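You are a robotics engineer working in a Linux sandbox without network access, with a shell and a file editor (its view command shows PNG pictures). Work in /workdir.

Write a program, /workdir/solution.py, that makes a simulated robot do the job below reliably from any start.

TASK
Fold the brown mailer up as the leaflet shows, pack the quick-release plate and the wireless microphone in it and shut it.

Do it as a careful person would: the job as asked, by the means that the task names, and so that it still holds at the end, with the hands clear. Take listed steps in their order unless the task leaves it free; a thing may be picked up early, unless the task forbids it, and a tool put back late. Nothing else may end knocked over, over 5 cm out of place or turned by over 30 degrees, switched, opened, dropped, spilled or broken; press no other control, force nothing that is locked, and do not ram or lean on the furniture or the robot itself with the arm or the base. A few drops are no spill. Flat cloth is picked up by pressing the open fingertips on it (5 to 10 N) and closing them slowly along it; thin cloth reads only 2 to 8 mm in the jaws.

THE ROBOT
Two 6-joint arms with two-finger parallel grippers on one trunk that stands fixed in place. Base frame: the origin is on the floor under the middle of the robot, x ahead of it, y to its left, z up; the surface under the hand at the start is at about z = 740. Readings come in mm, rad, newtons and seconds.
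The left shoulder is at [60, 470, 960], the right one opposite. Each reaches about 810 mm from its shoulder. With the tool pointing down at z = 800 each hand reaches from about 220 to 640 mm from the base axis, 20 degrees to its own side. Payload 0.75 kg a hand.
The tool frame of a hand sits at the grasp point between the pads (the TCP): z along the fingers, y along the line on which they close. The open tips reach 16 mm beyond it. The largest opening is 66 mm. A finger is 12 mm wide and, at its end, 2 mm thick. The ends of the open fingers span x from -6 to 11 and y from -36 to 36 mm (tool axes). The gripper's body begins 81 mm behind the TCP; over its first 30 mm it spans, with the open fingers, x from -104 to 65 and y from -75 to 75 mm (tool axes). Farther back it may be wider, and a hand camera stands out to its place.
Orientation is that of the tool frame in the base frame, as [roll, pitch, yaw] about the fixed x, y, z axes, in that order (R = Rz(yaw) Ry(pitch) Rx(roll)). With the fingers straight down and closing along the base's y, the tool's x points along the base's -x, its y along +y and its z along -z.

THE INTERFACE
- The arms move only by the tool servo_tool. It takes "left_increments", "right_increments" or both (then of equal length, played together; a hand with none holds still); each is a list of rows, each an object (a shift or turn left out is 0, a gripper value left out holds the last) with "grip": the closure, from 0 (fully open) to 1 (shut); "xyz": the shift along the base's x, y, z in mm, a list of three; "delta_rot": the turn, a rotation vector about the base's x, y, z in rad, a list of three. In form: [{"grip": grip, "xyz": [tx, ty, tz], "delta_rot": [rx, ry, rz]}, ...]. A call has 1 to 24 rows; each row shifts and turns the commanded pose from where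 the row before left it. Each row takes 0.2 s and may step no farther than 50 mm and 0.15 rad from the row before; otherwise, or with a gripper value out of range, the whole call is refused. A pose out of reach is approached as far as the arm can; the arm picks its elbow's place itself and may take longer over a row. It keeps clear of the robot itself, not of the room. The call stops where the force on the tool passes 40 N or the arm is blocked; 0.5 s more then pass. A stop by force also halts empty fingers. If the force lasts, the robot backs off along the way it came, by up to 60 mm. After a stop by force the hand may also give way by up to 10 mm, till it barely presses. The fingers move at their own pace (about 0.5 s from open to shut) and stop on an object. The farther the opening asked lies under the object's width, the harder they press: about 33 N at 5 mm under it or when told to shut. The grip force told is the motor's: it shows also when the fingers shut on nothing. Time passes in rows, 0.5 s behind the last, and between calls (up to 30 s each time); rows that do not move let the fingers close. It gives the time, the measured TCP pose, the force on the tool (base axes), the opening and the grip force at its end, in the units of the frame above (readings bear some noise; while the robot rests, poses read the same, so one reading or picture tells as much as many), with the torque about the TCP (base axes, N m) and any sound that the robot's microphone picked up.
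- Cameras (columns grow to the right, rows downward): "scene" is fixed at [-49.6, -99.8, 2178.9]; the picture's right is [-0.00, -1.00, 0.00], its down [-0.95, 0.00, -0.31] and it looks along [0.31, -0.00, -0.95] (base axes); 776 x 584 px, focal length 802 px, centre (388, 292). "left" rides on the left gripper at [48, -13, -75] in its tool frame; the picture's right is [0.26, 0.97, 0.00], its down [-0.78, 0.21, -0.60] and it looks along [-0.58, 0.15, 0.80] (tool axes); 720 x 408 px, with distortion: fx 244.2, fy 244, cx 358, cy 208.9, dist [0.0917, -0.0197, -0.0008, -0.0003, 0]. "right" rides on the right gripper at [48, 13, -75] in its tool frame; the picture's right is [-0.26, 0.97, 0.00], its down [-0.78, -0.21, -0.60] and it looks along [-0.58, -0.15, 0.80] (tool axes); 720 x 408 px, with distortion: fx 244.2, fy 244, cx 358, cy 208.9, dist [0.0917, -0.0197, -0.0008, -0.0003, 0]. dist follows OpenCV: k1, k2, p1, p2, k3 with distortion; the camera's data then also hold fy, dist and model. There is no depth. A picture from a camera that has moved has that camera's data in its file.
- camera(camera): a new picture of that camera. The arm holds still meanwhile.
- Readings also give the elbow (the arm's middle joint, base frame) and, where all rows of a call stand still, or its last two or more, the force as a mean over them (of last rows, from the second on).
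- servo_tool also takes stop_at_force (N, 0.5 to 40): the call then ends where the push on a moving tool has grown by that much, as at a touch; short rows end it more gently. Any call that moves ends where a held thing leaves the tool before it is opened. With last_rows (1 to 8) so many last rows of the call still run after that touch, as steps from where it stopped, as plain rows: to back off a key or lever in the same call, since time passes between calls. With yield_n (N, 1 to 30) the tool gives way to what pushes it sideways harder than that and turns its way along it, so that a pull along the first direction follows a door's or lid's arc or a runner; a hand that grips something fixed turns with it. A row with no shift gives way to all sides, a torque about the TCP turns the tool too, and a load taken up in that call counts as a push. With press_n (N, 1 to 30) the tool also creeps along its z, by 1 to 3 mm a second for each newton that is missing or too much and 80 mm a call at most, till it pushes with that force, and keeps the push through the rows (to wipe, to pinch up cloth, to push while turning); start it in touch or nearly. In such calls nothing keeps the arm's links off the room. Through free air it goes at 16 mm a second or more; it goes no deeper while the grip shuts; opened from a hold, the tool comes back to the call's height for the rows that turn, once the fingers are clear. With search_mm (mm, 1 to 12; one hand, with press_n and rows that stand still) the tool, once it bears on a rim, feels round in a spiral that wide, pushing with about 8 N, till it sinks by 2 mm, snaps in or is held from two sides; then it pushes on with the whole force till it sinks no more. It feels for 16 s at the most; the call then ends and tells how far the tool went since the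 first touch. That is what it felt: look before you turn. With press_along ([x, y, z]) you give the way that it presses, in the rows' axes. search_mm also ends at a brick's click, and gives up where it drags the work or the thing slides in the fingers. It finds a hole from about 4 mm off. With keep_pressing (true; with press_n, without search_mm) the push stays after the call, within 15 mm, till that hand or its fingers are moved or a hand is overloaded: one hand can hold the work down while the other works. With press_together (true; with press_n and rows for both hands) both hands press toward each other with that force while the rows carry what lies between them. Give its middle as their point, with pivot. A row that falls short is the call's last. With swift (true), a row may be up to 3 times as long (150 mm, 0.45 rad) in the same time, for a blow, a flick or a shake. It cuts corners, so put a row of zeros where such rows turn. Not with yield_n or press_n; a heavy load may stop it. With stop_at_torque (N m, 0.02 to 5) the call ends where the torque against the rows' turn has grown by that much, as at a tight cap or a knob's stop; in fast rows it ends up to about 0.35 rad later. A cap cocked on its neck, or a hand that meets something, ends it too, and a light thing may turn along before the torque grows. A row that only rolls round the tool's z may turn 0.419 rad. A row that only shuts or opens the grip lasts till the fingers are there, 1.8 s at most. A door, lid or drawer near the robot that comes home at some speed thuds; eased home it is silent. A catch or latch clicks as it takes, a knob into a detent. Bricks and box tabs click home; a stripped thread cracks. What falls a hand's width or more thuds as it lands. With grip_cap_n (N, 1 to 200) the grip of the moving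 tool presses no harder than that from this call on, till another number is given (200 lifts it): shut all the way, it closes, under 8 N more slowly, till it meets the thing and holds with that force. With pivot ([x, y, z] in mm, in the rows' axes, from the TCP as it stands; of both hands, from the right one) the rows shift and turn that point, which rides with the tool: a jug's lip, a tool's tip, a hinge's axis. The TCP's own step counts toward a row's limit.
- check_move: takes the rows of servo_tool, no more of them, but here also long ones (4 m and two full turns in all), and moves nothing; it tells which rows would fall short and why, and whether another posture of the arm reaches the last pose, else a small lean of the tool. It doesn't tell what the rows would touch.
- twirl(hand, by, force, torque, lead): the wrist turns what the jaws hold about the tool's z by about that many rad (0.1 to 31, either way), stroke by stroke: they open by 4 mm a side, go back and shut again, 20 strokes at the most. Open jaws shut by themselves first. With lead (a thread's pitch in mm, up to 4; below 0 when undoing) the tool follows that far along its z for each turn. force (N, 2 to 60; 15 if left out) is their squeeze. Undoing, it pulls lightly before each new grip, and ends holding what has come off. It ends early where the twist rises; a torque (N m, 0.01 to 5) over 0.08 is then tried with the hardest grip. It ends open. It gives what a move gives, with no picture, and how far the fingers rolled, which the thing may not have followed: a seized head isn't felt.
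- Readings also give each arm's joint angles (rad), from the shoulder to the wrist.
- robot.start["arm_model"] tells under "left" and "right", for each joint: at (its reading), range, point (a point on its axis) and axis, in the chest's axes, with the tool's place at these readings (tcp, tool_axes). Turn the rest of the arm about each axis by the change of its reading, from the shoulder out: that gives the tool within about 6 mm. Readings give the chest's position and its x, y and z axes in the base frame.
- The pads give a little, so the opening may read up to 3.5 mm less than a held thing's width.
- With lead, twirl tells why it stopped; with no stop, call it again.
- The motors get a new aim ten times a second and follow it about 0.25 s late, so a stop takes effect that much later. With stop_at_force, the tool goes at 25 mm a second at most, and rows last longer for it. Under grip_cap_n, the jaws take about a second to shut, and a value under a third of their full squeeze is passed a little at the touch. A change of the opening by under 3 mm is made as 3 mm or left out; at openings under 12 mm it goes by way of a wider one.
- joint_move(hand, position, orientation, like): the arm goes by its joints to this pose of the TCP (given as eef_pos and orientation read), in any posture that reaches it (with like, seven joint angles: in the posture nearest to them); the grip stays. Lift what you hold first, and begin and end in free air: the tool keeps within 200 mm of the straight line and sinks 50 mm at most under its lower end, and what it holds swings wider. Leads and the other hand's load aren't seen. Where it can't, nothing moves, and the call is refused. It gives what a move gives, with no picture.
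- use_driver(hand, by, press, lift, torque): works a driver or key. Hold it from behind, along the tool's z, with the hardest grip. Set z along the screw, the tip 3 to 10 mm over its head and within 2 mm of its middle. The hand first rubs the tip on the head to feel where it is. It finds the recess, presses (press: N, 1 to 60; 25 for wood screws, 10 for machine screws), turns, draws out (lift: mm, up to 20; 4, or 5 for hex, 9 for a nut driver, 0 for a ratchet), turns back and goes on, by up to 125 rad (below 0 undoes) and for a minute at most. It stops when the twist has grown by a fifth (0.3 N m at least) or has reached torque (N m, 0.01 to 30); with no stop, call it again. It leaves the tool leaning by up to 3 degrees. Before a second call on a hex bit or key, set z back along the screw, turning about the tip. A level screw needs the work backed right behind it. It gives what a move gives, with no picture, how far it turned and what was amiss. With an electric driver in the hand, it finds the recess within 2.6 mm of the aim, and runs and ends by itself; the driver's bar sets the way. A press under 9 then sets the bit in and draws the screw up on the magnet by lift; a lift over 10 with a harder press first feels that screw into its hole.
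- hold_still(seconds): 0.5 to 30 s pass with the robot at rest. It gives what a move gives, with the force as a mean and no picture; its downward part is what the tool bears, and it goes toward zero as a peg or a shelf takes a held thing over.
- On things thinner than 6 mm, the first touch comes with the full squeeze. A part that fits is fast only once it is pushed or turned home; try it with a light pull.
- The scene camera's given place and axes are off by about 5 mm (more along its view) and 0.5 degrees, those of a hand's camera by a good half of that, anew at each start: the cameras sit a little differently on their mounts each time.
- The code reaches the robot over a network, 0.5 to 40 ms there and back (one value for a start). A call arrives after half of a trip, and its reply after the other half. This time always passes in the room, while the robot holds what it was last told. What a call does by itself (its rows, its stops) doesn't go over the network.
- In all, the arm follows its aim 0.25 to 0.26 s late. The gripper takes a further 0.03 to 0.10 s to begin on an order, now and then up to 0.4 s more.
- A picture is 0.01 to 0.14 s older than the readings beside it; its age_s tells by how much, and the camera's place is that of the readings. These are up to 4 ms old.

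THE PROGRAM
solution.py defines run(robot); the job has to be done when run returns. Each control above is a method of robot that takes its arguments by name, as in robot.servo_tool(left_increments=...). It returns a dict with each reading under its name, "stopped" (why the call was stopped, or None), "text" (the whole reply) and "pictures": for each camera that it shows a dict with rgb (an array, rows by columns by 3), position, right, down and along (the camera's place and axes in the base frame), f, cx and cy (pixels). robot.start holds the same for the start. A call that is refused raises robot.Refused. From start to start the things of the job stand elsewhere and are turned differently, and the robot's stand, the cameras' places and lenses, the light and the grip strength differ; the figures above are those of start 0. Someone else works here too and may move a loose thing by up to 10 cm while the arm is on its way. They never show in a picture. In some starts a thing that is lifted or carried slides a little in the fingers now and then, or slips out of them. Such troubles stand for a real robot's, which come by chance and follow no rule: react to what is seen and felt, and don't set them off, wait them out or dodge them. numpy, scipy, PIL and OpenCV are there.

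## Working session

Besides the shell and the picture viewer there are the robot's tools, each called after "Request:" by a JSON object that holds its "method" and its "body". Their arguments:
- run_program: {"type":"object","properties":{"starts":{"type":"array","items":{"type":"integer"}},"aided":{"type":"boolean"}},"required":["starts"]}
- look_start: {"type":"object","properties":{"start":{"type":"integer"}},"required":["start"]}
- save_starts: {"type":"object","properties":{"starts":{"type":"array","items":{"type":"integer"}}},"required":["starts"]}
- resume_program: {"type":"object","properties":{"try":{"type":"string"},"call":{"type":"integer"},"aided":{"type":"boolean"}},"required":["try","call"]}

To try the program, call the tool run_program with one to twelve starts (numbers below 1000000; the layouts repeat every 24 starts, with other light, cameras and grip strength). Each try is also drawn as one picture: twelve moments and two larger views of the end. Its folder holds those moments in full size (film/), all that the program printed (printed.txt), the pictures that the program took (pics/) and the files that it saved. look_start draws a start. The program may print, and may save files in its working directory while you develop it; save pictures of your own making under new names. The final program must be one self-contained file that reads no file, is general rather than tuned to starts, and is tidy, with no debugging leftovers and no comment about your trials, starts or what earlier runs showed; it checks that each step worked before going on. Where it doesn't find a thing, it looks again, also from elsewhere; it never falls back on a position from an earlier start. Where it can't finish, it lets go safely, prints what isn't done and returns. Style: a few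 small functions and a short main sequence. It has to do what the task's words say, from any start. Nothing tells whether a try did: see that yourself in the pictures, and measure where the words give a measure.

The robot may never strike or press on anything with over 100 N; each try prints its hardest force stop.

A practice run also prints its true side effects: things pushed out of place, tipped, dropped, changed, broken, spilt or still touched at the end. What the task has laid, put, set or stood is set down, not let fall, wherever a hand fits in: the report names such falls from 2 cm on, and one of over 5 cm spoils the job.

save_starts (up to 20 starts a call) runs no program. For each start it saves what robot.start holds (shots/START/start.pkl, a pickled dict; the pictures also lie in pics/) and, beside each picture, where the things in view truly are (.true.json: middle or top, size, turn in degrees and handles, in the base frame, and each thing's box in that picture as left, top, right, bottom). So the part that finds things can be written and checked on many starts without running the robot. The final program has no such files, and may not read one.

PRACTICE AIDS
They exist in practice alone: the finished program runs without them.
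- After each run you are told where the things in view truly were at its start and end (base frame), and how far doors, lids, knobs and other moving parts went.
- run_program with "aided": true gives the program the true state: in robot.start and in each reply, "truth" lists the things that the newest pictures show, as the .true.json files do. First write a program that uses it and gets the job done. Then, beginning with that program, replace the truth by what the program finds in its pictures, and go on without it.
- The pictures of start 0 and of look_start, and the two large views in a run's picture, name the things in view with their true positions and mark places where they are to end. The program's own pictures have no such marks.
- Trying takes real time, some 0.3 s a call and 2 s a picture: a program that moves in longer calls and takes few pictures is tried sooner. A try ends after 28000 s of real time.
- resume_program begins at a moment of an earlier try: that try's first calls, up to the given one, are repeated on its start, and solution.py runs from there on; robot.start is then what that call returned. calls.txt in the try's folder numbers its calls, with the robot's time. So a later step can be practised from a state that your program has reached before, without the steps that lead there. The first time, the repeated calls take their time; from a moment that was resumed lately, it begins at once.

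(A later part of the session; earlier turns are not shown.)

```bash
cd /workdir; ls src; ls runs/094_start617 runs/094_start617/pics | head -60; ls runs/094_start619/pics | head -50; grep -n "def \|^class " src/*.py | grep -i -n "item\|mic\|find\|thing\|pick\|aside\|look\|blob"
```

```text
a_base.py
b_arm.py
c_things.py
d_see.py
e_steps.py
f_main.py
x_survey.py
runs/094_start617:
calls.txt
film
film.png
pics
printed.txt
solution.py

runs/094_start617/pics:
000_left.json
000_left.png
000_right.json
000_right.png
000_scene.json
000_scene.png
003_left.json
003_left.png
006_left.json
006_left.png
008_left.json
008_left.png
010_left.json
010_left.png
012_left.json
012_left.png
015_left.json
015_left.png
018_right.json
018_right.png
021_right.json
021_right.png
023_right.json
023_right.png
025_right.json
025_right.png
027_right.json
027_right.png
030_right.json
030_right.png
032_scene.json
032_scene.png
037_left.json
037_left.png
039_left.json
039_left.png
042_left.json
042_left.png
056_right.json
056_right.png
058_right.json
058_right.png
060_right.json
060_right.png
065_left.json
065_left.png
067_left.json
067_left.png
070_left.json
070_left.png
072_left.json
000_left.json
000_left.png
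000_right.json
000_right.png
000_scene.json
000_scene.png
003_left.json
003_left.png
006_left.json
006_left.png
008_left.json
008_left.png
010_left.json
010_left.png
012_left.json
012_left.png
015_left.json
015_left.png
018_right.json
018_right.png
021_right.json
021_right.png
023_right.json
023_right.png
025_right.json
025_right.png
027_right.json
027_right.png
030_right.json
030_right.png
032_scene.json
032_scene.png
037_left.json
037_left.png
039_left.json
039_left.png
041_left.json
041_left.png
056_right.json
056_right.png
058_right.json
058_right.png
060_right.json
060_right.png
065_left.json
065_left.png
067_left.json
067_left.png
069_left.json
069_left.png
47:src/c_things.py:9:def mirrored(half):
48:src/c_things.py:13:def slab(width, length):
49:src/c_things.py:17:def mailer_panels():
50:src/c_things.py:37:def edge_samples(outline, spacing=6):
51:src/c_things.py:47:def card_contrast(step):
52:src/c_things.py:51:def blue_contrast(step):
53:src/c_things.py:55:def dark_contrast(step):
54:src/c_things.py:59:class Thing:
55:src/c_things.py:66:    def __init__(self, name, panels, thickness, contrast, marks=(), plains=()):
56:src/c_things.py:78:    def frames(self):
57:src/c_things.py:87:    def points(self):
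58:src/c_things.py:91:    def first_hits(self, eye, points):
59:src/c_things.py:101:    def edges(self, eye):
60:src/c_things.py:117:    def paths(self, hands, *aims, pose=None):
61:src/c_things.py:121:        def reach(aim, side):
62:src/c_things.py:128:def make_things():
75:src/d_see.py:89:    def edges(self, thing, reach):
76:src/d_see.py:107:def edge_system(views, thing, knobs, reach):
79:src/d_see.py:128:def search(views, thing, knobs, reach=45):
80:src/d_see.py:145:def refine(views, thing, knobs, turned=0):
83:src/d_see.py:174:def outline_scores(views, thing, tolerance, yaws):
84:src/d_see.py:194:def print_scores(views, thing, yaws):
86:src/d_see.py:209:def places(views, thing, tolerance, count):
90:src/d_see.py:265:def pose_knobs(thing, shift, spin):
92:src/d_see.py:273:def fit(views, thing, shift, spin, others=()):
93:src/d_see.py:280:def locate(views, item, avoid):
94:src/d_see.py:289:def agreement(view, thing):
95:src/d_see.py:295:def support(views, thing):
97:src/d_see.py:310:def roam(view, thing):
100:src/e_steps.py:25:def survey(rig, box, items):
101:src/e_steps.py:40:def look(rig, box, angles, shapes=({},)):
156:src/e_steps.py:475:def draw_near(rig, hand, item):
158:src/e_steps.py:487:def grasp_lean(rig, hand, item):
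160:src/e_steps.py:498:def hemmed_in(box, item):
161:src/e_steps.py:504:def confirm(views, item, doubt, least):
162:src/e_steps.py:511:def peer(rig, hand, item, lean):
165:src/e_steps.py:534:def pick_up(rig, box, hand, item):
166:src/e_steps.py:551:def set_down(rig, hand, item, lean):
167:src/e_steps.py:558:def park(rig, box, hand, item):
168:src/e_steps.py:562:def lay_in(rig, box, hand, item):
170:src/e_steps.py:583:def pack(rig, box, hand, item):
171:src/e_steps.py:598:def shift_item(rig, box, action, items, hand):
189:src/f_main.py:5:def steps(items):
```

View /workdir/runs/094_start617/film.png

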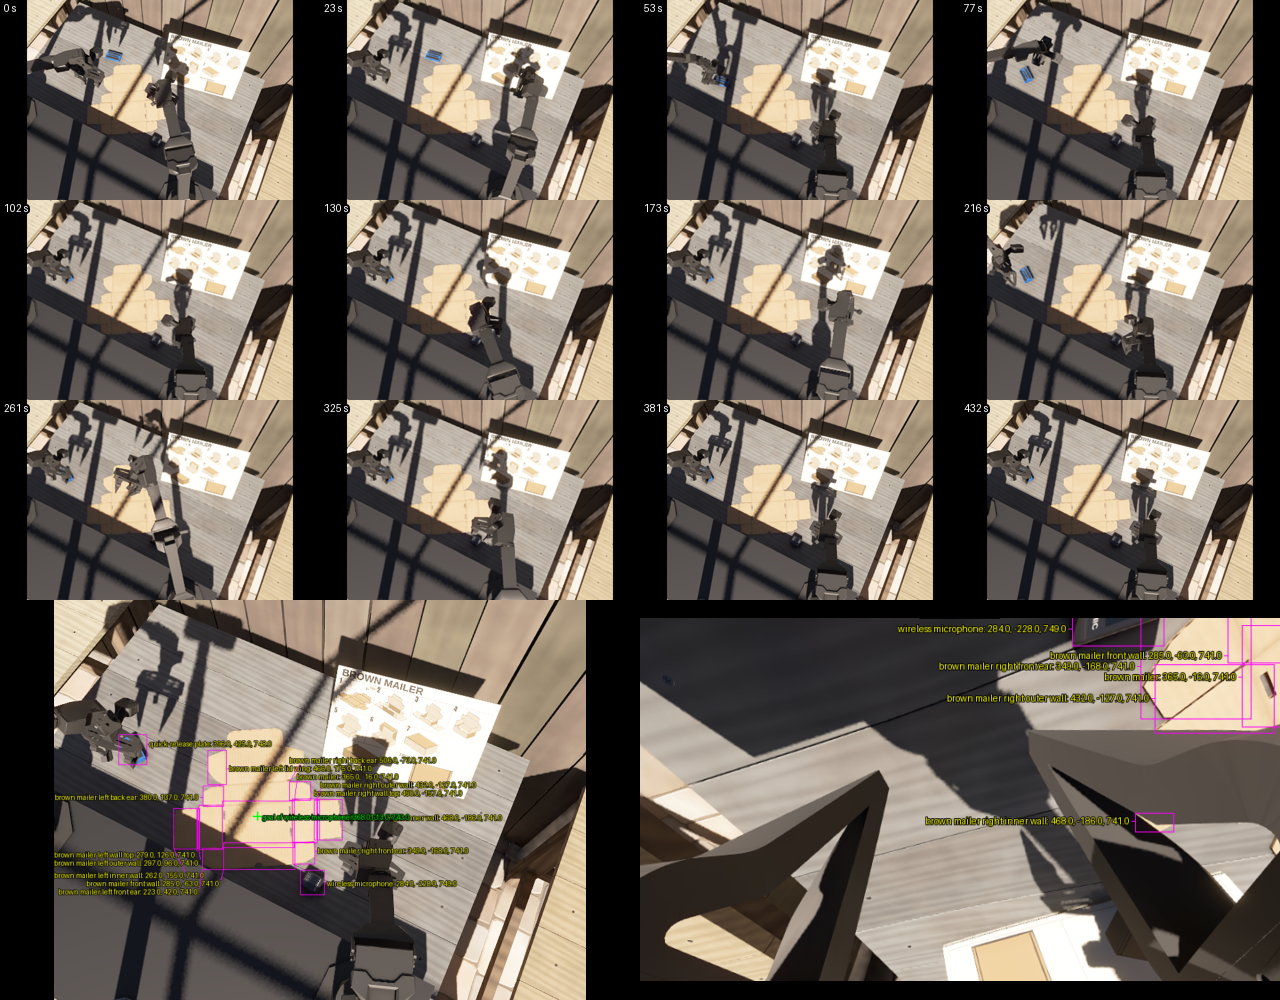

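View /workdir/runs/094_start619/film.png

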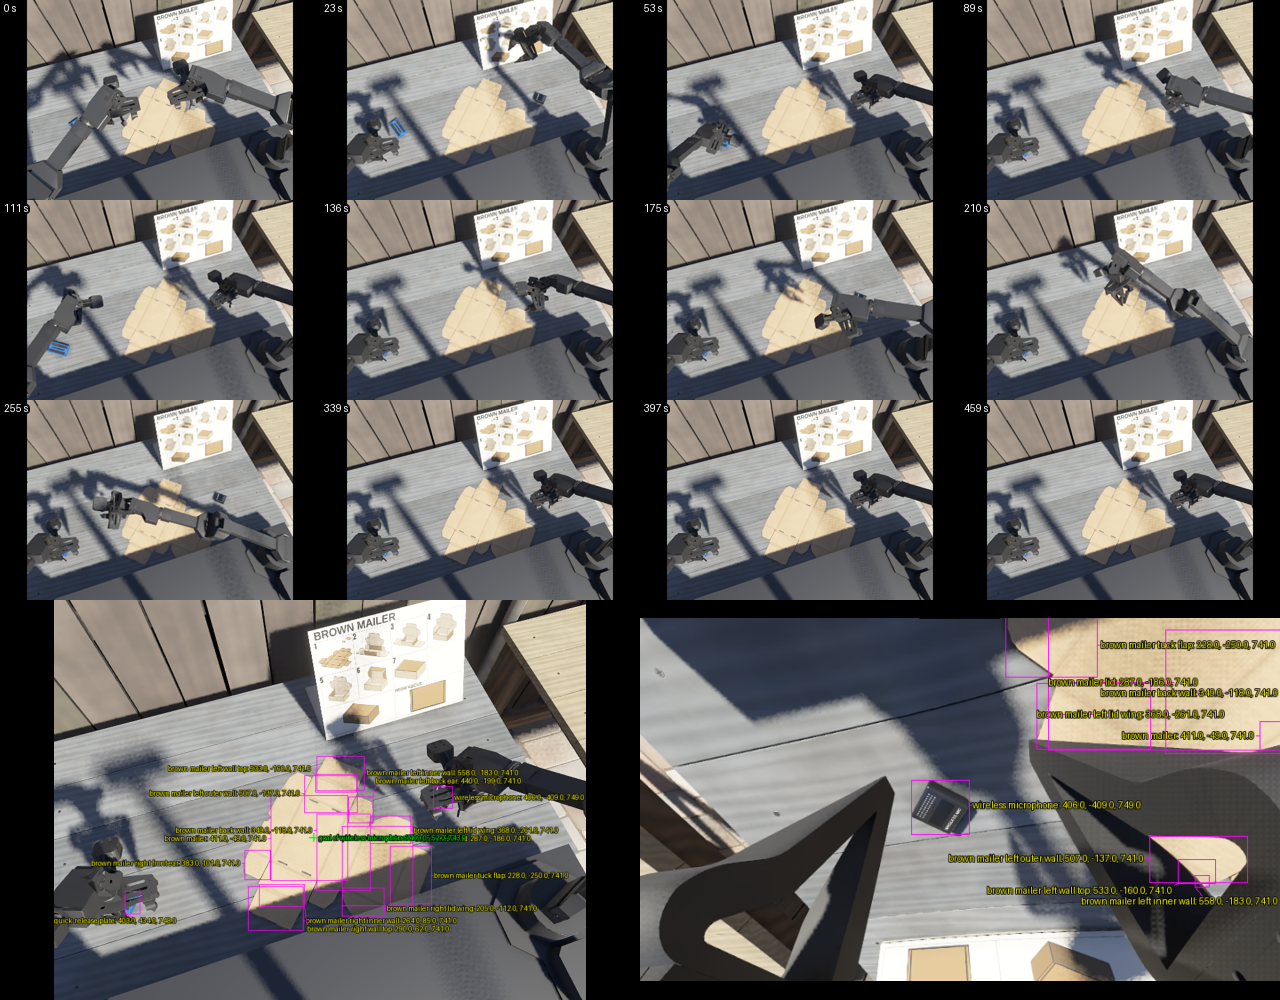

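```bash
cd /workdir; sed -n 1,330p src/d_see.py
```

```text
# ---------------------------------------------------------------- seeing

FINGERS = ([(0, 105), (295, 125), (300, 170), (190, 385), (150, 408), (0, 408)],
           [(425, 165), (460, 160), (600, 245), (720, 262), (720, 408), (465, 408)])
GRIPPER = [(0, 0, 0, 15), (0, 35, -10, 25), (0, -35, -10, 25), (0, 40, -50, 35), (0, -40, -50, 35), (0, 50, -90, 35),
           (0, -50, -90, 35), (45, 0, -85, 28), (0, 0, -125, 50), (-80, 0, -125, 42), (0, 0, -175, 42)]

PLATFORM = 180, 830
CELL = 2.5
GRID = np.stack(np.meshgrid(np.arange(20, 860, CELL), np.arange(-650, 650, CELL)), axis=-1)

Edges = namedtuple("Edges", "numbers pixels normals strength")


class Post:
    """The fixed camera and its calibrated errors."""

    sizes = np.array([6, 6, 12, 0.01, 0.01, 0.01])

    def __init__(self, picture):
        self.place, self.axes, self.errors = picture["position"], camera_axes(picture), np.zeros(6)

    def camera_pose(self, _, errors):
        return self.place + self.axes @ errors[:3], self.axes @ rotation(errors[3:])


def arm_balls(arm, q):
    """Balls (x, y, z, radius) that cover an arm."""
    points, (place, axes), gripper = arm.forward(q)[2], arm.tool_pose(q), np.array(GRIPPER, float)
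    links = np.r_[np.linspace(points[1], points[2], 8), np.linspace(points[2], points[4], 8)]
    return np.r_[np.c_[links, np.full(len(links), 48)], np.c_[gripper[:, :3] @ axes.T + place, gripper[:, 3]]]


class View:
    """A picture, where its camera truly is and what the robot hides in it. Hand pictures need open jaws.

    Card is the first thing on the table to burn out in a bright picture, so pure white is given its tint.
    """

    def __init__(self, rig, camera):
        self.picture = picture = rig.robot.camera(camera=camera)["pictures"][camera]
        smooth = cv2.GaussianBlur(picture["rgb"].astype(np.float32), (0, 0), 0.7)
        self.colour = 0.9 * np.log(smooth + 12) - 0.3 * np.log(272 - smooth)
        self.colour[..., 0] += np.clip((smooth.min(axis=2) - 238) / 14, 0, 1)
        self.hidden = np.pad(np.zeros(np.subtract(self.colour.shape[:2], 6), np.uint8), 3, constant_values=1)
        self.balls = np.concatenate([arm_balls(arm, arm.q) for hand, arm in rig.arms.items() if hand != camera])
        self.mount, self.q, self.nudge = rig.arms.get(camera, rig.post), None, np.zeros(6)
        if camera in HANDS:
            tool = camera_axes(picture) @ self.mount.lens[1].T
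            self.q = self.mount.inverse(picture["position"] - tool @ self.mount.lens[0], tool, self.mount.q)[0]
            for outline in FINGERS:
                cv2.fillPoly(self.hidden, [np.int32([(360 + SIDE[camera] * (x - 360), y) for x, y in outline])], 1)
        self.reset()

    def reset(self):
        self.calibrated, self.nudge[:] = self.mount.camera_pose(self.q, self.mount.errors), 0

    def pose(self):
        return self.calibrated[0] + self.nudge[:3], rotation(self.nudge[3:]) @ self.calibrated[1]

    def project(self, points):
        (eye, axes), lens = self.pose(), self.picture
        local = (points - eye) @ axes
        x, y = (local[:, :2] / np.maximum(local[:, 2], 0.4 * np.linalg.norm(local, axis=1))[:, None]).T
        k1, k2, p1, p2, k3 = lens.get("dist", np.zeros(5))
        r = x * x + y * y
        gain = 1 + r * (k1 + r * (k2 + r * k3))
        x, y = x * gain + 2 * p1 * x * y + p2 * (r + 2 * x * x), y * gain + p1 * (r + 2 * y * y) + 2 * p2 * x * y
        return np.c_[lens["cx"] + lens["f"] * x, lens["cy"] + lens.get("fy", lens["f"]) * y]

    def shows(self, points):
        """Which points lie in the picture with no part of the robot before them."""
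        eye, axes = self.pose()
        rays, centres = unit(points - eye), self.balls[:, :3] - eye
        along = np.clip(rays @ centres.T, 0, np.linalg.norm(points - eye, axis=1)[:, None])
        clear = np.sum(centres ** 2, axis=1) - 2 * along * (rays @ centres.T) + along ** 2 > self.balls[:, 3] ** 2
        past_platform = blend(points[:, 0], eye[0], (PLATFORM[1] - points[:, 2]) / (eye[2] - points[:, 2])) > PLATFORM[0]
        return clear.all(axis=1) & past_platform & (rays @ axes[:, 2] > 0.45) & ~self.hides(self.project(points))

    def hides(self, pixels):
        x, y = np.clip(pixels + 0.5, 0, np.subtract(self.hidden.shape[::-1], 1)).astype(int).T
        return self.hidden[y, x].T > 0

    def read(self, pixels):
        return cv2.remap(self.colour, pixels.astype(np.float32), None, cv2.INTER_LINEAR, borderMode=cv2.BORDER_REPLICATE)

    def edges(self, thing, reach):
        """How much the picture looks like the thing's edges, each half pixel up to `reach` from where they should be."""
        numbers, rims, tangents, across, outline = thing.edges(self.pose()[0])
        shown = self.shows(rims) if len(rims) else np.zeros(0, bool)
        if not shown.any():
            return Edges(numbers[shown], np.zeros((0, 2)), np.zeros((0, 2)), np.zeros((0, 4 * reach + 1)))
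        pixels = self.project(rims[shown])
        along = unit(self.project((rims + tangents)[shown]) - pixels)
        normals = along[:, ::-1] * [1, -1]
        normals *= np.sign(np.sum((self.project((rims + across)[shown]) - pixels) * normals, axis=1))[:, None]
        line = pixels[:, None] + normals[:, None] * np.arange(-reach - 3, reach + 3.1, 0.5)[:, None]
        colours = sum(self.read(line + k * along[:, None]) for k in (-1, 0, 1)) / 3
        steps = -8 * gaussian_filter1d(colours, 2, axis=1, order=1)
        strength = np.where(outline[shown, None], thing.contrast(steps), 0.6 * np.abs(steps[..., 1]))
        strength[cv2.dilate(np.uint8(self.hides(line)), np.ones((1, 7))) > 0] = 0
        return Edges(numbers[shown], pixels, normals, np.clip(strength[:, 6:-6], 0, None))


def edge_system(views, thing, knobs, reach):
    """The edge strengths of all views, and how many pixels each edge moves when a knob is turned by its size."""
    edges = [view.edges(thing, reach) for view in views]

    def positions():
        points = thing.points()
        return np.concatenate([np.sum(view.project(points[e.numbers]) * e.normals, axis=1) for view, e in zip(views, edges)])
    before, columns = positions(), []
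    for values, key, size in knobs:
        values[key] += size / 100
        columns.append(100 * (positions() - before))
        values[key] -= size / 100
    return np.concatenate([e.strength for e in edges]), np.array(columns).T


def turn_knobs(knobs, amounts):
    for (values, key, size), amount in zip(knobs, amounts):
        values[key] += size * amount
    return amounts


def search(views, thing, knobs, reach=45):
    """Turns the knobs, by up to a few of their sizes, to where the most edges fall on the model's."""
    strength, motion = edge_system(views, thing, knobs, reach)
    if not len(strength):
        return np.zeros(len(knobs))
    strength = np.pad(np.minimum(cv2.dilate(strength, np.ones((1, 7))), 0.25), ((0, 0), (1, 1)))
    random = np.random.default_rng(0)
    tries = 0.7 * random.normal(size=(3000, len(knobs)))
    for _ in range(8):
        columns = np.clip(np.rint(2 * (tries @ motion.T + reach)) + 1, 0, 4 * reach + 2).astype(int)
        scores = strength[np.arange(len(motion)), columns].sum(axis=1) - 0.15 * np.sum(tries ** 2, axis=1)
        best = tries[np.argsort(-scores)[:60]]
        a, b, c = best[random.integers(60, size=(3, 1200))]
        tries = np.r_[best, a + (b - c) / 2 + 0.02 * random.normal(size=a.shape)]
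    return turn_knobs(knobs, best[0])


def refine(views, thing, knobs, turned=0):
    """Settles the knobs on the nearest edges. Returns each sample's support (0 to 1) and the information on the knobs."""
    turned = turned + np.zeros(len(knobs))
    for spread in (4, 3, 2, 1.5, 1.2, 1):
        reach = int(3 * spread)
        strength, motion = edge_system(views, thing, knobs, reach)
        offsets = np.linspace(-reach, reach, 4 * reach + 1)[1:-1]
        before, middle, after = strength[:, :-2], strength[:, 1:-1], strength[:, 2:]
        merit = ((middle >= before) & (middle > after)) * np.minimum(middle, 0.3) * np.exp(-(offsets / spread) ** 2 / 4.5)
        peak = np.arange(len(merit)), merit.argmax(axis=1)
        misses = offsets[peak[1]] + np.clip((before - after) / (before - 2 * middle + after - 1e-9), -1, 1)[peak] / 4
        weights = (merit[peak] > 0) * np.clip((middle[peak] - 0.04) / 0.12, 0, 1) / (1 + (misses / spread) ** 2) ** 2
        information = motion.T @ (motion * weights[:, None]) + np.eye(len(knobs))
        turned += turn_knobs(knobs, np.linalg.solve(information, motion.T @ (weights * misses) - turned))
    return weights, information


def from_above(views, height):
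    """Each picture laid onto the grid at a height over the table, and which of the grid's points it shows."""
    points = np.c_[GRID.reshape(-1, 2), np.full(GRID.size // 2, TABLE + height)]
    for view in views:
        shown = view.shows(points) & (unit(points - view.pose()[0])[:, 2] < -0.35)
        yield view.read(view.project(points).reshape(GRID.shape)), cv2.erode(np.uint8(shown).reshape(GRID.shape[:2]), disc(5))


def disc(radius):
    return cv2.getStructuringElement(cv2.MORPH_ELLIPSE, (2 * round(radius / CELL) + 1,) * 2)


def outline_scores(views, thing, tolerance, yaws):
    """How well the outline of a flat thing shows, for each yaw and each point of the grid."""
    maps, cover = np.zeros((16, *GRID.shape[:2]), np.float32), 1
    for colour, shown in from_above(views, thing.thickness / 2):
        by_y, by_x = np.gradient(cv2.GaussianBlur(colour, (0, 0), 0.8), CELL, axis=(0, 1))
        for k in range(16):
            strength = thing.contrast(-9 * (cos(22.5 * k) * by_x + sin(22.5 * k) * by_y))
            maps[k] += cv2.dilate(np.float32(shown * np.clip(strength, 0, 0.25)), disc(tolerance)) * shown
        cover += shown
    thing.pose[:] = 0
    _, rims, _, across, outline = thing.edges(1e5 * Z)
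    rims, facings = rims[outline][::2, :2] / CELL, np.degrees(np.arctan2(across[:, 1], across[:, 0]))[outline][::2]
    margin = int(np.linalg.norm(rims, axis=1).max()) + 1
    maps = np.pad(maps / cover, ((0, 0), (margin, margin), (margin, margin)))
    for yaw in yaws:
        corners = margin + np.rint(rims @ turn(Z, yaw)[:2, :2].T).astype(int)
        yield sum(maps[round((facing + yaw) / 22.5) % 16, j:j + cover.shape[0], i:i + cover.shape[1]]
                  for (i, j), facing in zip(corners, facings))


def print_scores(views, thing, yaws):
    """How well the pale marks on a thing's top stand out, for each yaw and each point of the grid."""
    pale, cover = 0, 1
    for colour, shown in from_above(views, thing.thickness):
        pale += shown * np.minimum(cv2.morphologyEx(colour.mean(axis=2), cv2.MORPH_TOPHAT, disc(9)), 0.25)
        cover += shown

    def mean(patch, yaw):
        inside = cv2.fillPoly(np.zeros((41, 41), np.float32), [np.int32(16 * (20 + patch @ turn(Z, yaw)[:2, :2].T / CELL))], 1, shift=4)
        return cv2.filter2D(pale / cover, -1, inside / inside.sum())
    for yaw in yaws:
        plain = np.max([mean(patch, yaw) for patch in thing.plains], axis=0)
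        yield np.sqrt(np.prod([np.maximum(mean(mark, yaw) - plain, 0) for mark in thing.marks], axis=0))


def places(views, thing, tolerance, count):
    """The best scores of a flat thing anywhere on the table, each with its pose."""
    yaws = np.linspace(-180, 180, max(36, int(np.abs(thing.samples).max() / 3)), endpoint=False)
    scores = np.array(list(outline_scores(views, thing, tolerance, yaws)))
    if thing.marks:
        scores *= 0.02 + np.array(list(print_scores(views, thing, yaws)))
    for _ in range(count):
        k, j, i = np.unravel_index(scores.argmax(), scores.shape)
        yield scores[k, j, i], np.r_[GRID[j, i], np.radians(yaws[k])]
        scores[:, np.linalg.norm(GRID - GRID[j, i], axis=2) < 50] = 0


def sightings(views, blank, doubt):
    """Where each camera is by its own picture of the flat blank, and the weights of that finding."""
    sizes = doubt * np.repeat([15, 0.05], 3)
    for view in views:
        knobs = [(view.nudge, k, size) for k, size in enumerate(sizes)]
        support, information = refine([view], blank, knobs, search([view], blank, knobs))
        if support.sum() > max(25, 0.35 * len(support)):
            spread = np.linalg.inv(information) * np.outer(sizes, sizes) + np.diag(np.repeat([0.4, 0.0015], 3) ** 2)
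            yield view, *view.pose(), np.linalg.cholesky(np.linalg.inv(spread)).T


def calibrate(rig, views, blank):
    """Finds the errors of arms and cameras, and the blank's place, that explain all pictures together."""
    mounts = [*rig.arms.values(), rig.post]
    sizes = np.concatenate([mount.sizes for mount in mounts] + [(50, 50, 0.2)])
    cuts = np.cumsum([len(mount.sizes) for mount in mounts])
    x = before = np.concatenate([mount.errors for mount in mounts] + [NONE]) / sizes
    prior = block_diag(np.eye(cuts[-1]) if rig.certainty is None else rig.certainty, np.eye(3))

    def misfits(x):
        *errors, moved = np.split(x * sizes, cuts)
        back, centre = rotation(-moved[2] * Z), np.r_[blank.pose[:2], TABLE]
        yield prior @ (x - before)
        for view, place, axes, weight in found:
            p, r = view.mount.camera_pose(view.q, errors[mounts.index(view.mount)])
            miss = weight @ np.r_[back @ (p - centre - moved * [1, 1, 0]) + centre - place, turn_between(axes, back @ r)]
            yield miss * np.sqrt(np.log1p(miss @ miss / 24) / (miss @ miss / 24 + 1e-12))
    for doubt in (1, 0.3):
        found = list(sightings(views, blank, doubt))
        result = least_squares(lambda x: np.concatenate(list(misfits(x))), x, method="lm", ftol=1e-4)
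        *errors, moved = np.split(result.x * sizes, cuts)
        blank.pose += moved
        x = np.r_[result.x[:-3], NONE]
        for mount, part in zip(mounts, errors):
            mount.errors = part
        for view in views:
            view.reset()
    for arm in rig.arms.values():
        arm.rise = 0.0
        arm.rest_at(arm.q, arm.goal.gap, arm.way)
    rig.certainty = np.linalg.cholesky(np.linalg.inv(np.linalg.inv(result.jac.T @ result.jac)[:-3, :-3])).T
    return [sighting[0] for sighting, miss in zip(found, result.fun[len(x):].reshape(-1, 6)) if miss @ miss < 16]


def pose_knobs(thing, shift, spin):
    return [(thing.pose, k, size) for k, size in enumerate((shift, shift, spin))]


def share(weights):
    return weights.sum() / (len(weights) + 10)


def fit(views, thing, shift, spin, others=()):
    """Moves a thing onto its edges near where it is believed to lie. Returns the share of them that show."""
    knobs = pose_knobs(thing, shift, spin)
    search(views, thing, knobs, 30)
    return share(refine(views, thing, pose_knobs(thing, shift / 2, spin / 2) + list(others))[0])


def locate(views, item, avoid):
    """Finds an item anywhere on the table but at the places to avoid."""
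    fits = [(0, *item.pose)]
    for score, item.pose[:] in list(places(views, item, 6, 3 + len(avoid))):
        if all(np.linalg.norm((item.pose - place)[:2]) > 45 for place in avoid):
            fits.append((score * fit(views, item, 10, 0.15), *item.pose))
    item.pose[:] = max(fits)[1:]


def agreement(view, thing):
    """The share of the thing's edges that one picture shows about where they should be."""
    strength = view.edges(thing, 3).strength
    return np.sum(strength.max(axis=1) > 0.08) / (len(strength) + 3)


def support(views, thing):
    """The evidence for the thing as it is believed to lie: edges that show count for it, missing ones against."""
    strength = np.concatenate([view.edges(thing, 2).strength for view in views]) * np.exp(-np.linspace(-1, 1, 9) ** 2 / 2)
    return np.sum(np.clip(strength.max(axis=1) / 0.16, 0, 1) - 0.4)


def scan(views, box, name, angles):
    """Sets one fold to the angle that the pictures support best."""
    scores = []
    for angle in angles:
        box.folds[name] = angle
        scores.append(support(views, box))
    box.folds[name] = angles[np.argmax(scores)]


def roam(view, thing):
    """Poses that one picture suggests for a thing that has been pushed and turned a good way."""
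    for thing.pose[:] in thing.pose + np.outer(np.linspace(-0.75, 0.75, 7), Z):
        for shift in (45, 15):
            search([view], thing, pose_knobs(thing, shift, 0.07), 70)
        yield thing.pose.copy()


def track(views, box, changed):
    """Follows the mailer's place and folds. The changed folds are looked for over their whole range."""
    folds = [(box.folds, name, 3) for name in box.panels if name != "base" and "top" not in name]
    if fit(views, box, 12, 0.05, folds) < 0.35:
        candidates = [box.pose.copy(), *roam(views[-1], box), *(pose for _, pose in places(views, box, 12, 2))]
        box.pose[:] = max((fit(views, box, 12, 0.05), *box.pose) for box.pose[:] in candidates)[1:]
    for name in changed:
        scan(views, box, name, np.arange(0, 121, 2.0))
    nudges = [(view.nudge, k, size) for view in views for k, size in enumerate(np.repeat([0.7, 0.002], 3))]
    return share(refine(views, box, pose_knobs(box, 5, 0.02) + folds + nudges)[0])
```

```bash
cd /workdir; sed -n 44,150p src/c_things.py; sed -n 1,62p src/e_steps.py; sed -n 470,625p src/e_steps.py; cat src/f_main.py; ls *.py
```

```text
            yield a + unit(b - a) * (2 + (length - 4) * (k + 0.5) / count), unit(b - a)


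def card_contrast(step):
    return step @ [0.83, 0.67, -1.25]


def blue_contrast(step):
    return step @ [-0.5, 0, 0.5]


def dark_contrast(step):
    return step @ [-0.2, -0.2, -0.2]


class Thing:
    """Flat panels hinged to each other, and where and how they are believed to lie.

    `contrast` tells how much a step in log colour, from outside to inside, looks like the thing's outline.
    `marks` are the outlines of pale patches printed on its top, `plains` those of plain patches beside them.
    """

    def __init__(self, name, panels, thickness, contrast, marks=(), plains=()):
        self.name, self.panels, self.thickness, self.contrast = name, panels, thickness, contrast
        self.marks, self.plains, self.pose, self.misses = marks, plains, np.zeros(3), []
        self.folds = dict.fromkeys(panels, 0.0)
        samples = [(k, *sample) for k, panel in enumerate(panels.values()) for sample in edge_samples(panel.outline)]
        samples += [(0, point + Z * thickness / 2, -along) for mark in marks for point, along in edge_samples(mark)]
        self.owners, self.samples, self.tangents = map(np.array, zip(*samples))
        self.printed = self.samples[:, 2] > 0
        self.chart = np.full((640, 640), -1, np.int16)
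        for k, panel in enumerate(panels.values()):
            cv2.fillPoly(self.chart, [np.int32(16 * (np.array(panel.outline) + 320))], k, shift=4)

    def frames(self):
        """For each panel, the turn and the shift that take it from the flat to where it is."""
        frames = {None: (rotation(self.pose[2] * Z), np.r_[self.pose[:2], TABLE + self.thickness / 2])}
        for name, panel in self.panels.items():
            axes, origin = frames[panel.parent]
            folded = axes @ turn(panel.axis, self.folds[name])
            frames[name] = folded, origin + (axes - folded) @ panel.hinge
        return tuple(map(np.array, zip(*list(frames.values())[1:])))

    def points(self):
        axes, origins = self.frames()
        return np.einsum("nij,nj->ni", axes[self.owners], self.samples) + origins[self.owners]

    def first_hits(self, eye, points):
        """Which panel (or -1) the rays from the eye through the points meet first, and how far beyond the points."""
        axes, origins = self.frames()
        starts, rays = np.einsum("ki,kij->kj", eye - origins, axes)[:, None], unit(points - eye) @ axes
        depths = -starts[..., 2] / (rays[..., 2] + 1e-9)
        u, v, _ = np.clip(starts + depths[..., None] * rays + 320.5, 0, 639).astype(int).transpose(2, 0, 1)
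        depths[(self.chart[v, u] != np.arange(len(axes))[:, None]) | (depths < 0)] = np.inf
        nearest = depths.min(axis=0)
        return np.where(np.isinf(nearest), -1, depths.argmin(axis=0)), nearest - np.linalg.norm(points - eye, axis=1)

    def edges(self, eye):
        """The samples that lie on edges seen from the eye: their numbers, places and directions, and which are outline."""
        (axes, origins), points = self.frames(), self.points()
        normals = axes[self.owners, :, 2]
        tangents = np.einsum("nij,nj->ni", axes[self.owners], self.tangents)
        outward, rays = np.cross(normals, tangents), unit(points - eye)
        facing = np.sum(rays * normals, axis=1, keepdims=True)
        across = unit(np.cross(rays, tangents)) * np.sign(facing)
        rims = points + normals * (np.sign(np.sum(across * normals, axis=1)) * ~self.printed)[:, None] * self.thickness / 2
        behind, depth = self.first_hits(eye, rims + 2 * across)
        parallel, apart = (np.abs(np.sum(axes[behind, :, 2] * v, axis=1)) for v in (normals, points - origins[behind]))
        flush = (behind >= 0) & (parallel > 0.96) & (apart < 8)
        seen = (self.first_hits(eye, points - 2 * outward)[0] == self.owners) & (depth > -6) & ~flush & (np.abs(facing[:, 0]) > 0.1)
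        seen |= self.printed
        return np.flatnonzero(seen), rims[seen], tangents[seen], across[seen], ((behind < 0) | self.printed)[seen]

    def paths(self, hands, *aims, pose=None):
        """Turns aims for the right fingertips, in the thing's frame, into paths. The left hand mirrors them."""
        x, y, yaw = self.pose if pose is None else pose

        def reach(aim, side):
            frame = rotation(yaw * Z) * [-side, 1, 1]
            place = aim.tip - aim.axes @ [4, aim.finger * aim.gap / 2, 16]
            return Pose(frame @ place + [x, y, TABLE], frame @ aim.axes * [1, -side, 1], aim.gap, frame @ aim.push)
        return {hand: [reach(aim, SIDE[hand]) for aim in aims] for hand in HANDS if hand in hands}


def make_things():
    marks = [mirrored([(17, -14.5), (17, -19.5)]), mirrored([(16, 21), (16, 9)])]
    plains = [mirrored([(20, 4), (20, -9)]), *([(u - 3, 24), (u + 3, 24), (u + 3, -24), (u - 3, -24)] for u in (-26, 26))]
    return (Thing("the mailer", mailer_panels(), 3, card_contrast),
            {"left": Thing("the quick-release plate", slab(50, 90), 17, blue_contrast),
             "right": Thing("the microphone", slab(46, 50), 18, dark_contrast, marks, plains)})


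# ---------------------------------------------------------------- looking about

SURVEY = [(1.0, 0.1, 1.7, 0.0, 1.8, -0.4), (0.3, 0.0, 1.6, -0.3, 1.5, -1.6), (0.6, 0.3, 1.6, -0.5, 1.1, -0.8),
          (0.5, -0.3, 1.9, 0.4, 1.6, 0.1), (0.8, 0.0, 1.8, -0.3, 1.7, 0.6), (0.2, 0.5, 1.2, 0.4, 1.2, 1.6)]
CLOSE_UPS = [(0.9, 0.7, 1.2, -0.1, 1.4, -0.7), (1.2, 0.8, 1.4, -1.6, 1.1, -1.9), (0.8, 0.3, 2.0, 0.7, 0.3, 0.3),
             (0.4, -0.5, 2.4, 1.3, 0.4, 0.1), (0.2, 0.4, 2.3, 2.0, 1.6, -0.3), (0.1, 0.2, 2.5, 1.9, 1.3, 0.8),
             (1.1, 0.8, 1.0, 0.1, 1.1, 2.4), (0.6, 1.0, 0.8, 0.9, 1.3, 1.9)]
LOOKS = [(0.4, 0.0, 2.1, 1.0, 1.0, -0.6), (0.6, 0.5, 1.1, 0.3, 1.7, -1.3)]
STANDBY = (0.4, 0.0, 2.2, 0.0, 1.0, 0.4)


def tour(rig, postures):
    """Pictures from each hand in each of the postures, and one from the fixed camera."""
    views = []
    for hand in HANDS:
        for q in postures:
            rig.swing(hand, np.array(q))
            views.append(View(rig, hand))
        rig.swing(hand, np.array(STANDBY))
    return views + [View(rig, "scene")]


def survey(rig, box, items):
    """Finds the blank, calibrates the robot on it and finds the items."""
    rig.rest()
    views = []
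    for postures, enough in ((SURVEY, 3), (LOOKS, 2)):
        views += tour(rig, postures)
        _, box.pose[:] = next(places(views, box, 12, 1))
        witnesses = [view.mount for view in calibrate(rig, views, box)]
        if min(map(witnesses.count, rig.arms.values())) >= enough:
            locate(views, items["left"], [])
            locate(views, items["right"], [items["left"].pose])
            return
    raise Snag("the flat mailer is not to be seen")


def look(rig, box, angles, shapes=({},)):
    """Brings the model of the mailer up to date, its other folds as in the shape that fits best.

    Returns by how much the folds fall short of the angles expected.
    """
    views, pose, folds = [], box.pose.copy(), box.folds
    for postures in (LOOKS, SURVEY):
        views += tour(rig, postures)
        findings = []
        for shape in shapes:
            box.pose[:], box.folds = pose, {**folds, **angles, **shape}
            if track(views, box, angles) > 0.25:
                findings.append((support(views, box), box.pose.copy(), box.folds))
        if findings:
            _, box.pose[:], box.folds = max(findings, key=lambda finding: finding[0])
            return max((angle - box.folds[name] for name, angle in angles.items()), default=0)
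    raise Snag("the mailer is not to be seen")


def attempt(rig, action, *arguments):
    """Runs an action and backs off if it snags. Tells whether it ran to its end."""
    try:
        action(rig, *arguments)

def parking_spot(hand):
    return np.array([400, 430 * SIDE[hand], SIDE[hand] - np.pi / 2])


def draw_near(rig, hand, item):
    """Presses the fingertips on an item and slides it toward the parking spot."""
    def at(v, z, press=0):
        return Aim((0, v, z), leaning(0, 42 + v / 4), 16, 0, -press * (Z - Y * v / 180))
    x, y, _ = item.pose - parking_spot(hand)
    paths = item.paths(hand, at(-80, 80), at(0, 40), at(0, 20), at(0, 20, 8), at(-90, 20, 8), at(-90, 24), at(-90, 80),
                       pose=(*item.pose[:2], np.arctan2(-x, y)))
    rig.enter(paths)
    rig.move(paths, step=8)
    rig.rest(hand)


def grasp_lean(rig, hand, item):
    """Turns the item's frame the way that suits the wrist and returns the least lean, if any, that brings it within reach."""
    def reach(lean):
        pose = item.paths(hand, over(5, lean, JAWS))[hand][0]
        return np.linalg.norm(pose.place - WRIST * pose.axes[:, 2] - rig.arms[hand].points[1])
    easiest = SIDE[hand] * 1.83 - np.pi / 2
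    item.pose[2] = easiest + wrap(item.pose[2] - easiest, np.pi)
    leans = [lean for lean in product(range(-15, 16, 3), range(-32, 41, 6)) if reach(lean) < 580]
    return min(leans, key=lambda lean: 3 * abs(lean[0]) + abs(lean[1] - 4), default=None)


def hemmed_in(box, item):
    """Whether the walls or the lid leave the hand no room over the item."""
    x, y, z = (box.points() - [*item.pose[:2], TABLE + 3]).T
    return np.any(np.hypot(x, y) < np.minimum(1.3 * z, 135))


def confirm(views, item, doubt, least):
    fit(views, item, doubt, doubt / 80)
    if agreement(views[-1], item) < least:
        item.misses.append(item.pose.copy())
        raise Snag(item.name + " is not where it should be")


def peer(rig, hand, item, lean):
    """Looks at an item from both sides and from close by, and leaves the open hand over it."""
    above, close, grasp = item.paths(hand, *(over(z, lean, JAWS) for z in (105, 60, 5)))[hand]
    aside = 45 * unit(np.cross(Z, grasp.place - rig.arms[hand].points[1]))
    spots = [above._replace(place=above.place + aside), above._replace(place=above.place - aside), close]
    rig.enter({hand: spots + [grasp]})
    views = []
    for spot in spots:
        rig.move({hand: [spot]}, step=30)
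        views.append(View(rig, hand))
    confirm(views, item, 8, 0.62)


def holds(rig, hand):
    return rig.reply[hand + "_finger_force"] > 4 and 41 < rig.width(hand) < 54


def carry(rig, hand, paths, step):
    rig.move(paths, step)
    if not holds(rig, hand):
        raise Snag("the item is not in the fingers")


def pick_up(rig, box, hand, item):
    """Takes an item just off the table and turns it, well clear of the box. Returns the lean of the grasp."""
    lean = grasp_lean(rig, hand, item)
    if lean is None or hemmed_in(box, item):
        draw_near(rig, hand, item)
        raise Snag(item.name + " lay where it could not be grasped")
    peer(rig, hand, item, lean)
    rig.move(item.paths(hand, over(45, lean, JAWS), over(5, lean, JAWS)), step=16)
    if rig.offset(hand)[2] > 6:
        raise Snag("a finger has landed on " + item.name)
    carry(rig, hand, item.paths(hand, *(over(z, lean, 33) for z in (5, 5, 5, 19))), 12)
    (x, y, yaw), lean = parking_spot(hand), (0, lean[1])
    for item.pose[:] in ((x, 0.75 * y, item.pose[2]), (x, 0.75 * y, yaw)):
        carry(rig, hand, item.paths(hand, over(19, lean, 33)), 20)
    return lean


def set_down(rig, hand, item, lean):
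    item.pose[:] = parking_spot(hand)
    carry(rig, hand, item.paths(hand, *(over(z, lean, 33) for z in (19, 5, 5))), 16)
    rig.move(item.paths(hand, *(over(z, lean, JAWS) for z in (5, 5, 70))))
    rig.rest(hand)


def park(rig, box, hand, item):
    set_down(rig, hand, item, pick_up(rig, box, hand, item))


def lay_in(rig, box, hand, item):
    """Carries an item over the wall and lets go of it on the floor of the box, on the hand's side."""
    def at(*stages, gap=33):
        return box.paths(hand, *(over(z, lean, gap, u) for u, z in stages))
    if np.linalg.norm((item.pose - parking_spot(hand))[:2]) > 60:
        park(rig, box, hand, item)
    lean = pick_up(rig, box, hand, item)
    try:
        carry(rig, hand, at((240, 19), (190, 95), (34, 95)), 30)
        carry(rig, hand, at((34, 30), (34, 8), (34, 8)), 12)
        if rig.offset(hand)[2] > 8:
            raise Snag(item.name + " catches on the box")
    except Snag:
        if holds(rig, hand):
            carry(rig, hand, at((abs(rig.arms[hand].goal.place[1] - box.pose[1]), 95), (190, 95), (240, 19)), 30)
            set_down(rig, hand, item, lean)
        raise
    rig.move(at((34, 8), (34, 8), (34, 90), gap=rig.width(hand) + 6), step=20)
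    item.pose[:] = *placed(box.pose, (-34 * SIDE[hand], 0)), box.pose[2]


def pack(rig, box, hand, item):
    """Lays an item in the box, unless it has slipped into it already, and sees that it lies there."""
    aside, above = over(130, (0, 4), JAWS, 200), over(100, (0, 4), JAWS, 34)
    if np.all(np.abs((item.pose - box.pose)[:2]) < (55, 85)):
        rig.enter(box.paths(hand, aside, above))
    else:
        square(rig, box, SPOTS["packing"], 4.5, slide_box)
        lay_in(rig, box, hand, item)
    rig.move(box.paths(hand, above, above))
    view = View(rig, hand)
    rig.move(box.paths(hand, aside), step=25)
    rig.rest(hand)
    confirm([view], item, 5, 0.5)


def shift_item(rig, box, action, items, hand):
    """Parks or packs the hand's item. Whenever it gets away, looks for it anywhere but where it was missed twice."""
    item = items[hand]
    for _ in range(8):
        if attempt(rig, action, box, hand, item):
            return
        missed = [a for a, b in combinations(item.misses, 2) if np.linalg.norm((a - b)[:2]) < 30]
        locate(tour(rig, SURVEY), item, [items[other(hand)].pose, *missed])
        if action is pack:
            look(rig, box, {})
    raise Snag(item.name + " keeps getting away")


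# ---------------------------------------------------------------- the lid

def upward(angle):
    """The direction along a lid that leans this far forward from upright."""
    return cos(angle) * Z - sin(angle) * Y


def on_lid(box, u, along, forward=0):
    """A point on the lid, were it tipped forward by so much more, and the lid's lean from upright."""
    back = box.folds["back"]
    lean = back + box.folds["lid"] - 90 + forward
    return np.array([u, 61.5 + 63 * cos(back), 1.5 + 63 * sin(back)]) + along * upward(lean), lean


def bend_flaps(rig, box, hands, pinch, start, angle, rest):


# ---------------------------------------------------------------- the job

def steps(items):
    """The job as rows of what is to be done, the function that does it and its further arguments."""
    return [("find the things", survey, items),
            *((f"set {items[hand].name} aside", shift_item, park, items, hand) for hand in HANDS),
            ("lay the blank straight", line_up),
            *((f"raise the {wall} wall", raise_wall, wall) for wall in ("back", "front")),
            *((f"fold in the {hand} ears", fold, partial(fold_ears, hand=hand), {f"{hand} {wall} ear": 85 for wall in WALLS})
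              for hand in ("right", "left")),
            ("lift the inner walls", fold, pry_inner_walls, both_sides("inner", 15)),
            *((f"roll up and lock the {hand} side", lock_side, hand) for hand in ("right", "left")),
            *((f"pack {items[hand].name}", shift_item, pack, items, hand) for hand in HANDS),
            ("fold the tuck flap", fold, fold_tuck, {"tuck": 53}),
            ("fold the lid's wings", fold, fold_wings, both_sides("wing", 42)),
            ("lead the wings into the box", fold, lower_lid, {"lid": 34, **both_sides("wing", 86)}),
            ("shut the lid", shut_lid)]


def run(robot):
    rig, (box, items) = Rig(robot), make_things()
    todo = steps(items)
    try:
        while todo:
            _, step, *arguments = todo[0]
            step(rig, box, *arguments)
            todo.pop(0)
    except (Snag, robot.Refused) as trouble:
        rig.withdraw()
        print(f"Stopped: {trouble}. Not done: {'; '.join(row[0] for row in todo)}.")
    else:
        print("The mailer is folded, packed and shut.")
crop.py
design.py
design2.py
design3.py
ed.py
geo.py
maps.py
mkcases.py
mkpar.py
mkvar.py
mock.py
mock2.py
mock3.py
mock4.py
mock5.py
pt.py
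r2.py
rolls.py
sheet.py
smoke.py
solution.py
t1.py
t10.py
t11.py
t12.py
t13.py
t14.py
t15.py
t16.py
t17.py
t18.py
t19.py
t2.py
t20.py
t21.py
t22.py
t23.py
t24.py
t25.py
t26.py
t27.py
t28.py
t29.py
t3.py
t30.py
t31.py
t32.py
t33.py
t34.py
t35.py
t36.py
t4.py
t40.py
t41.py
t42.py
t43.py
t44.py
t45.py
t5.py
t6.py
t7.py
t8.py
t9.py
tr.py
```

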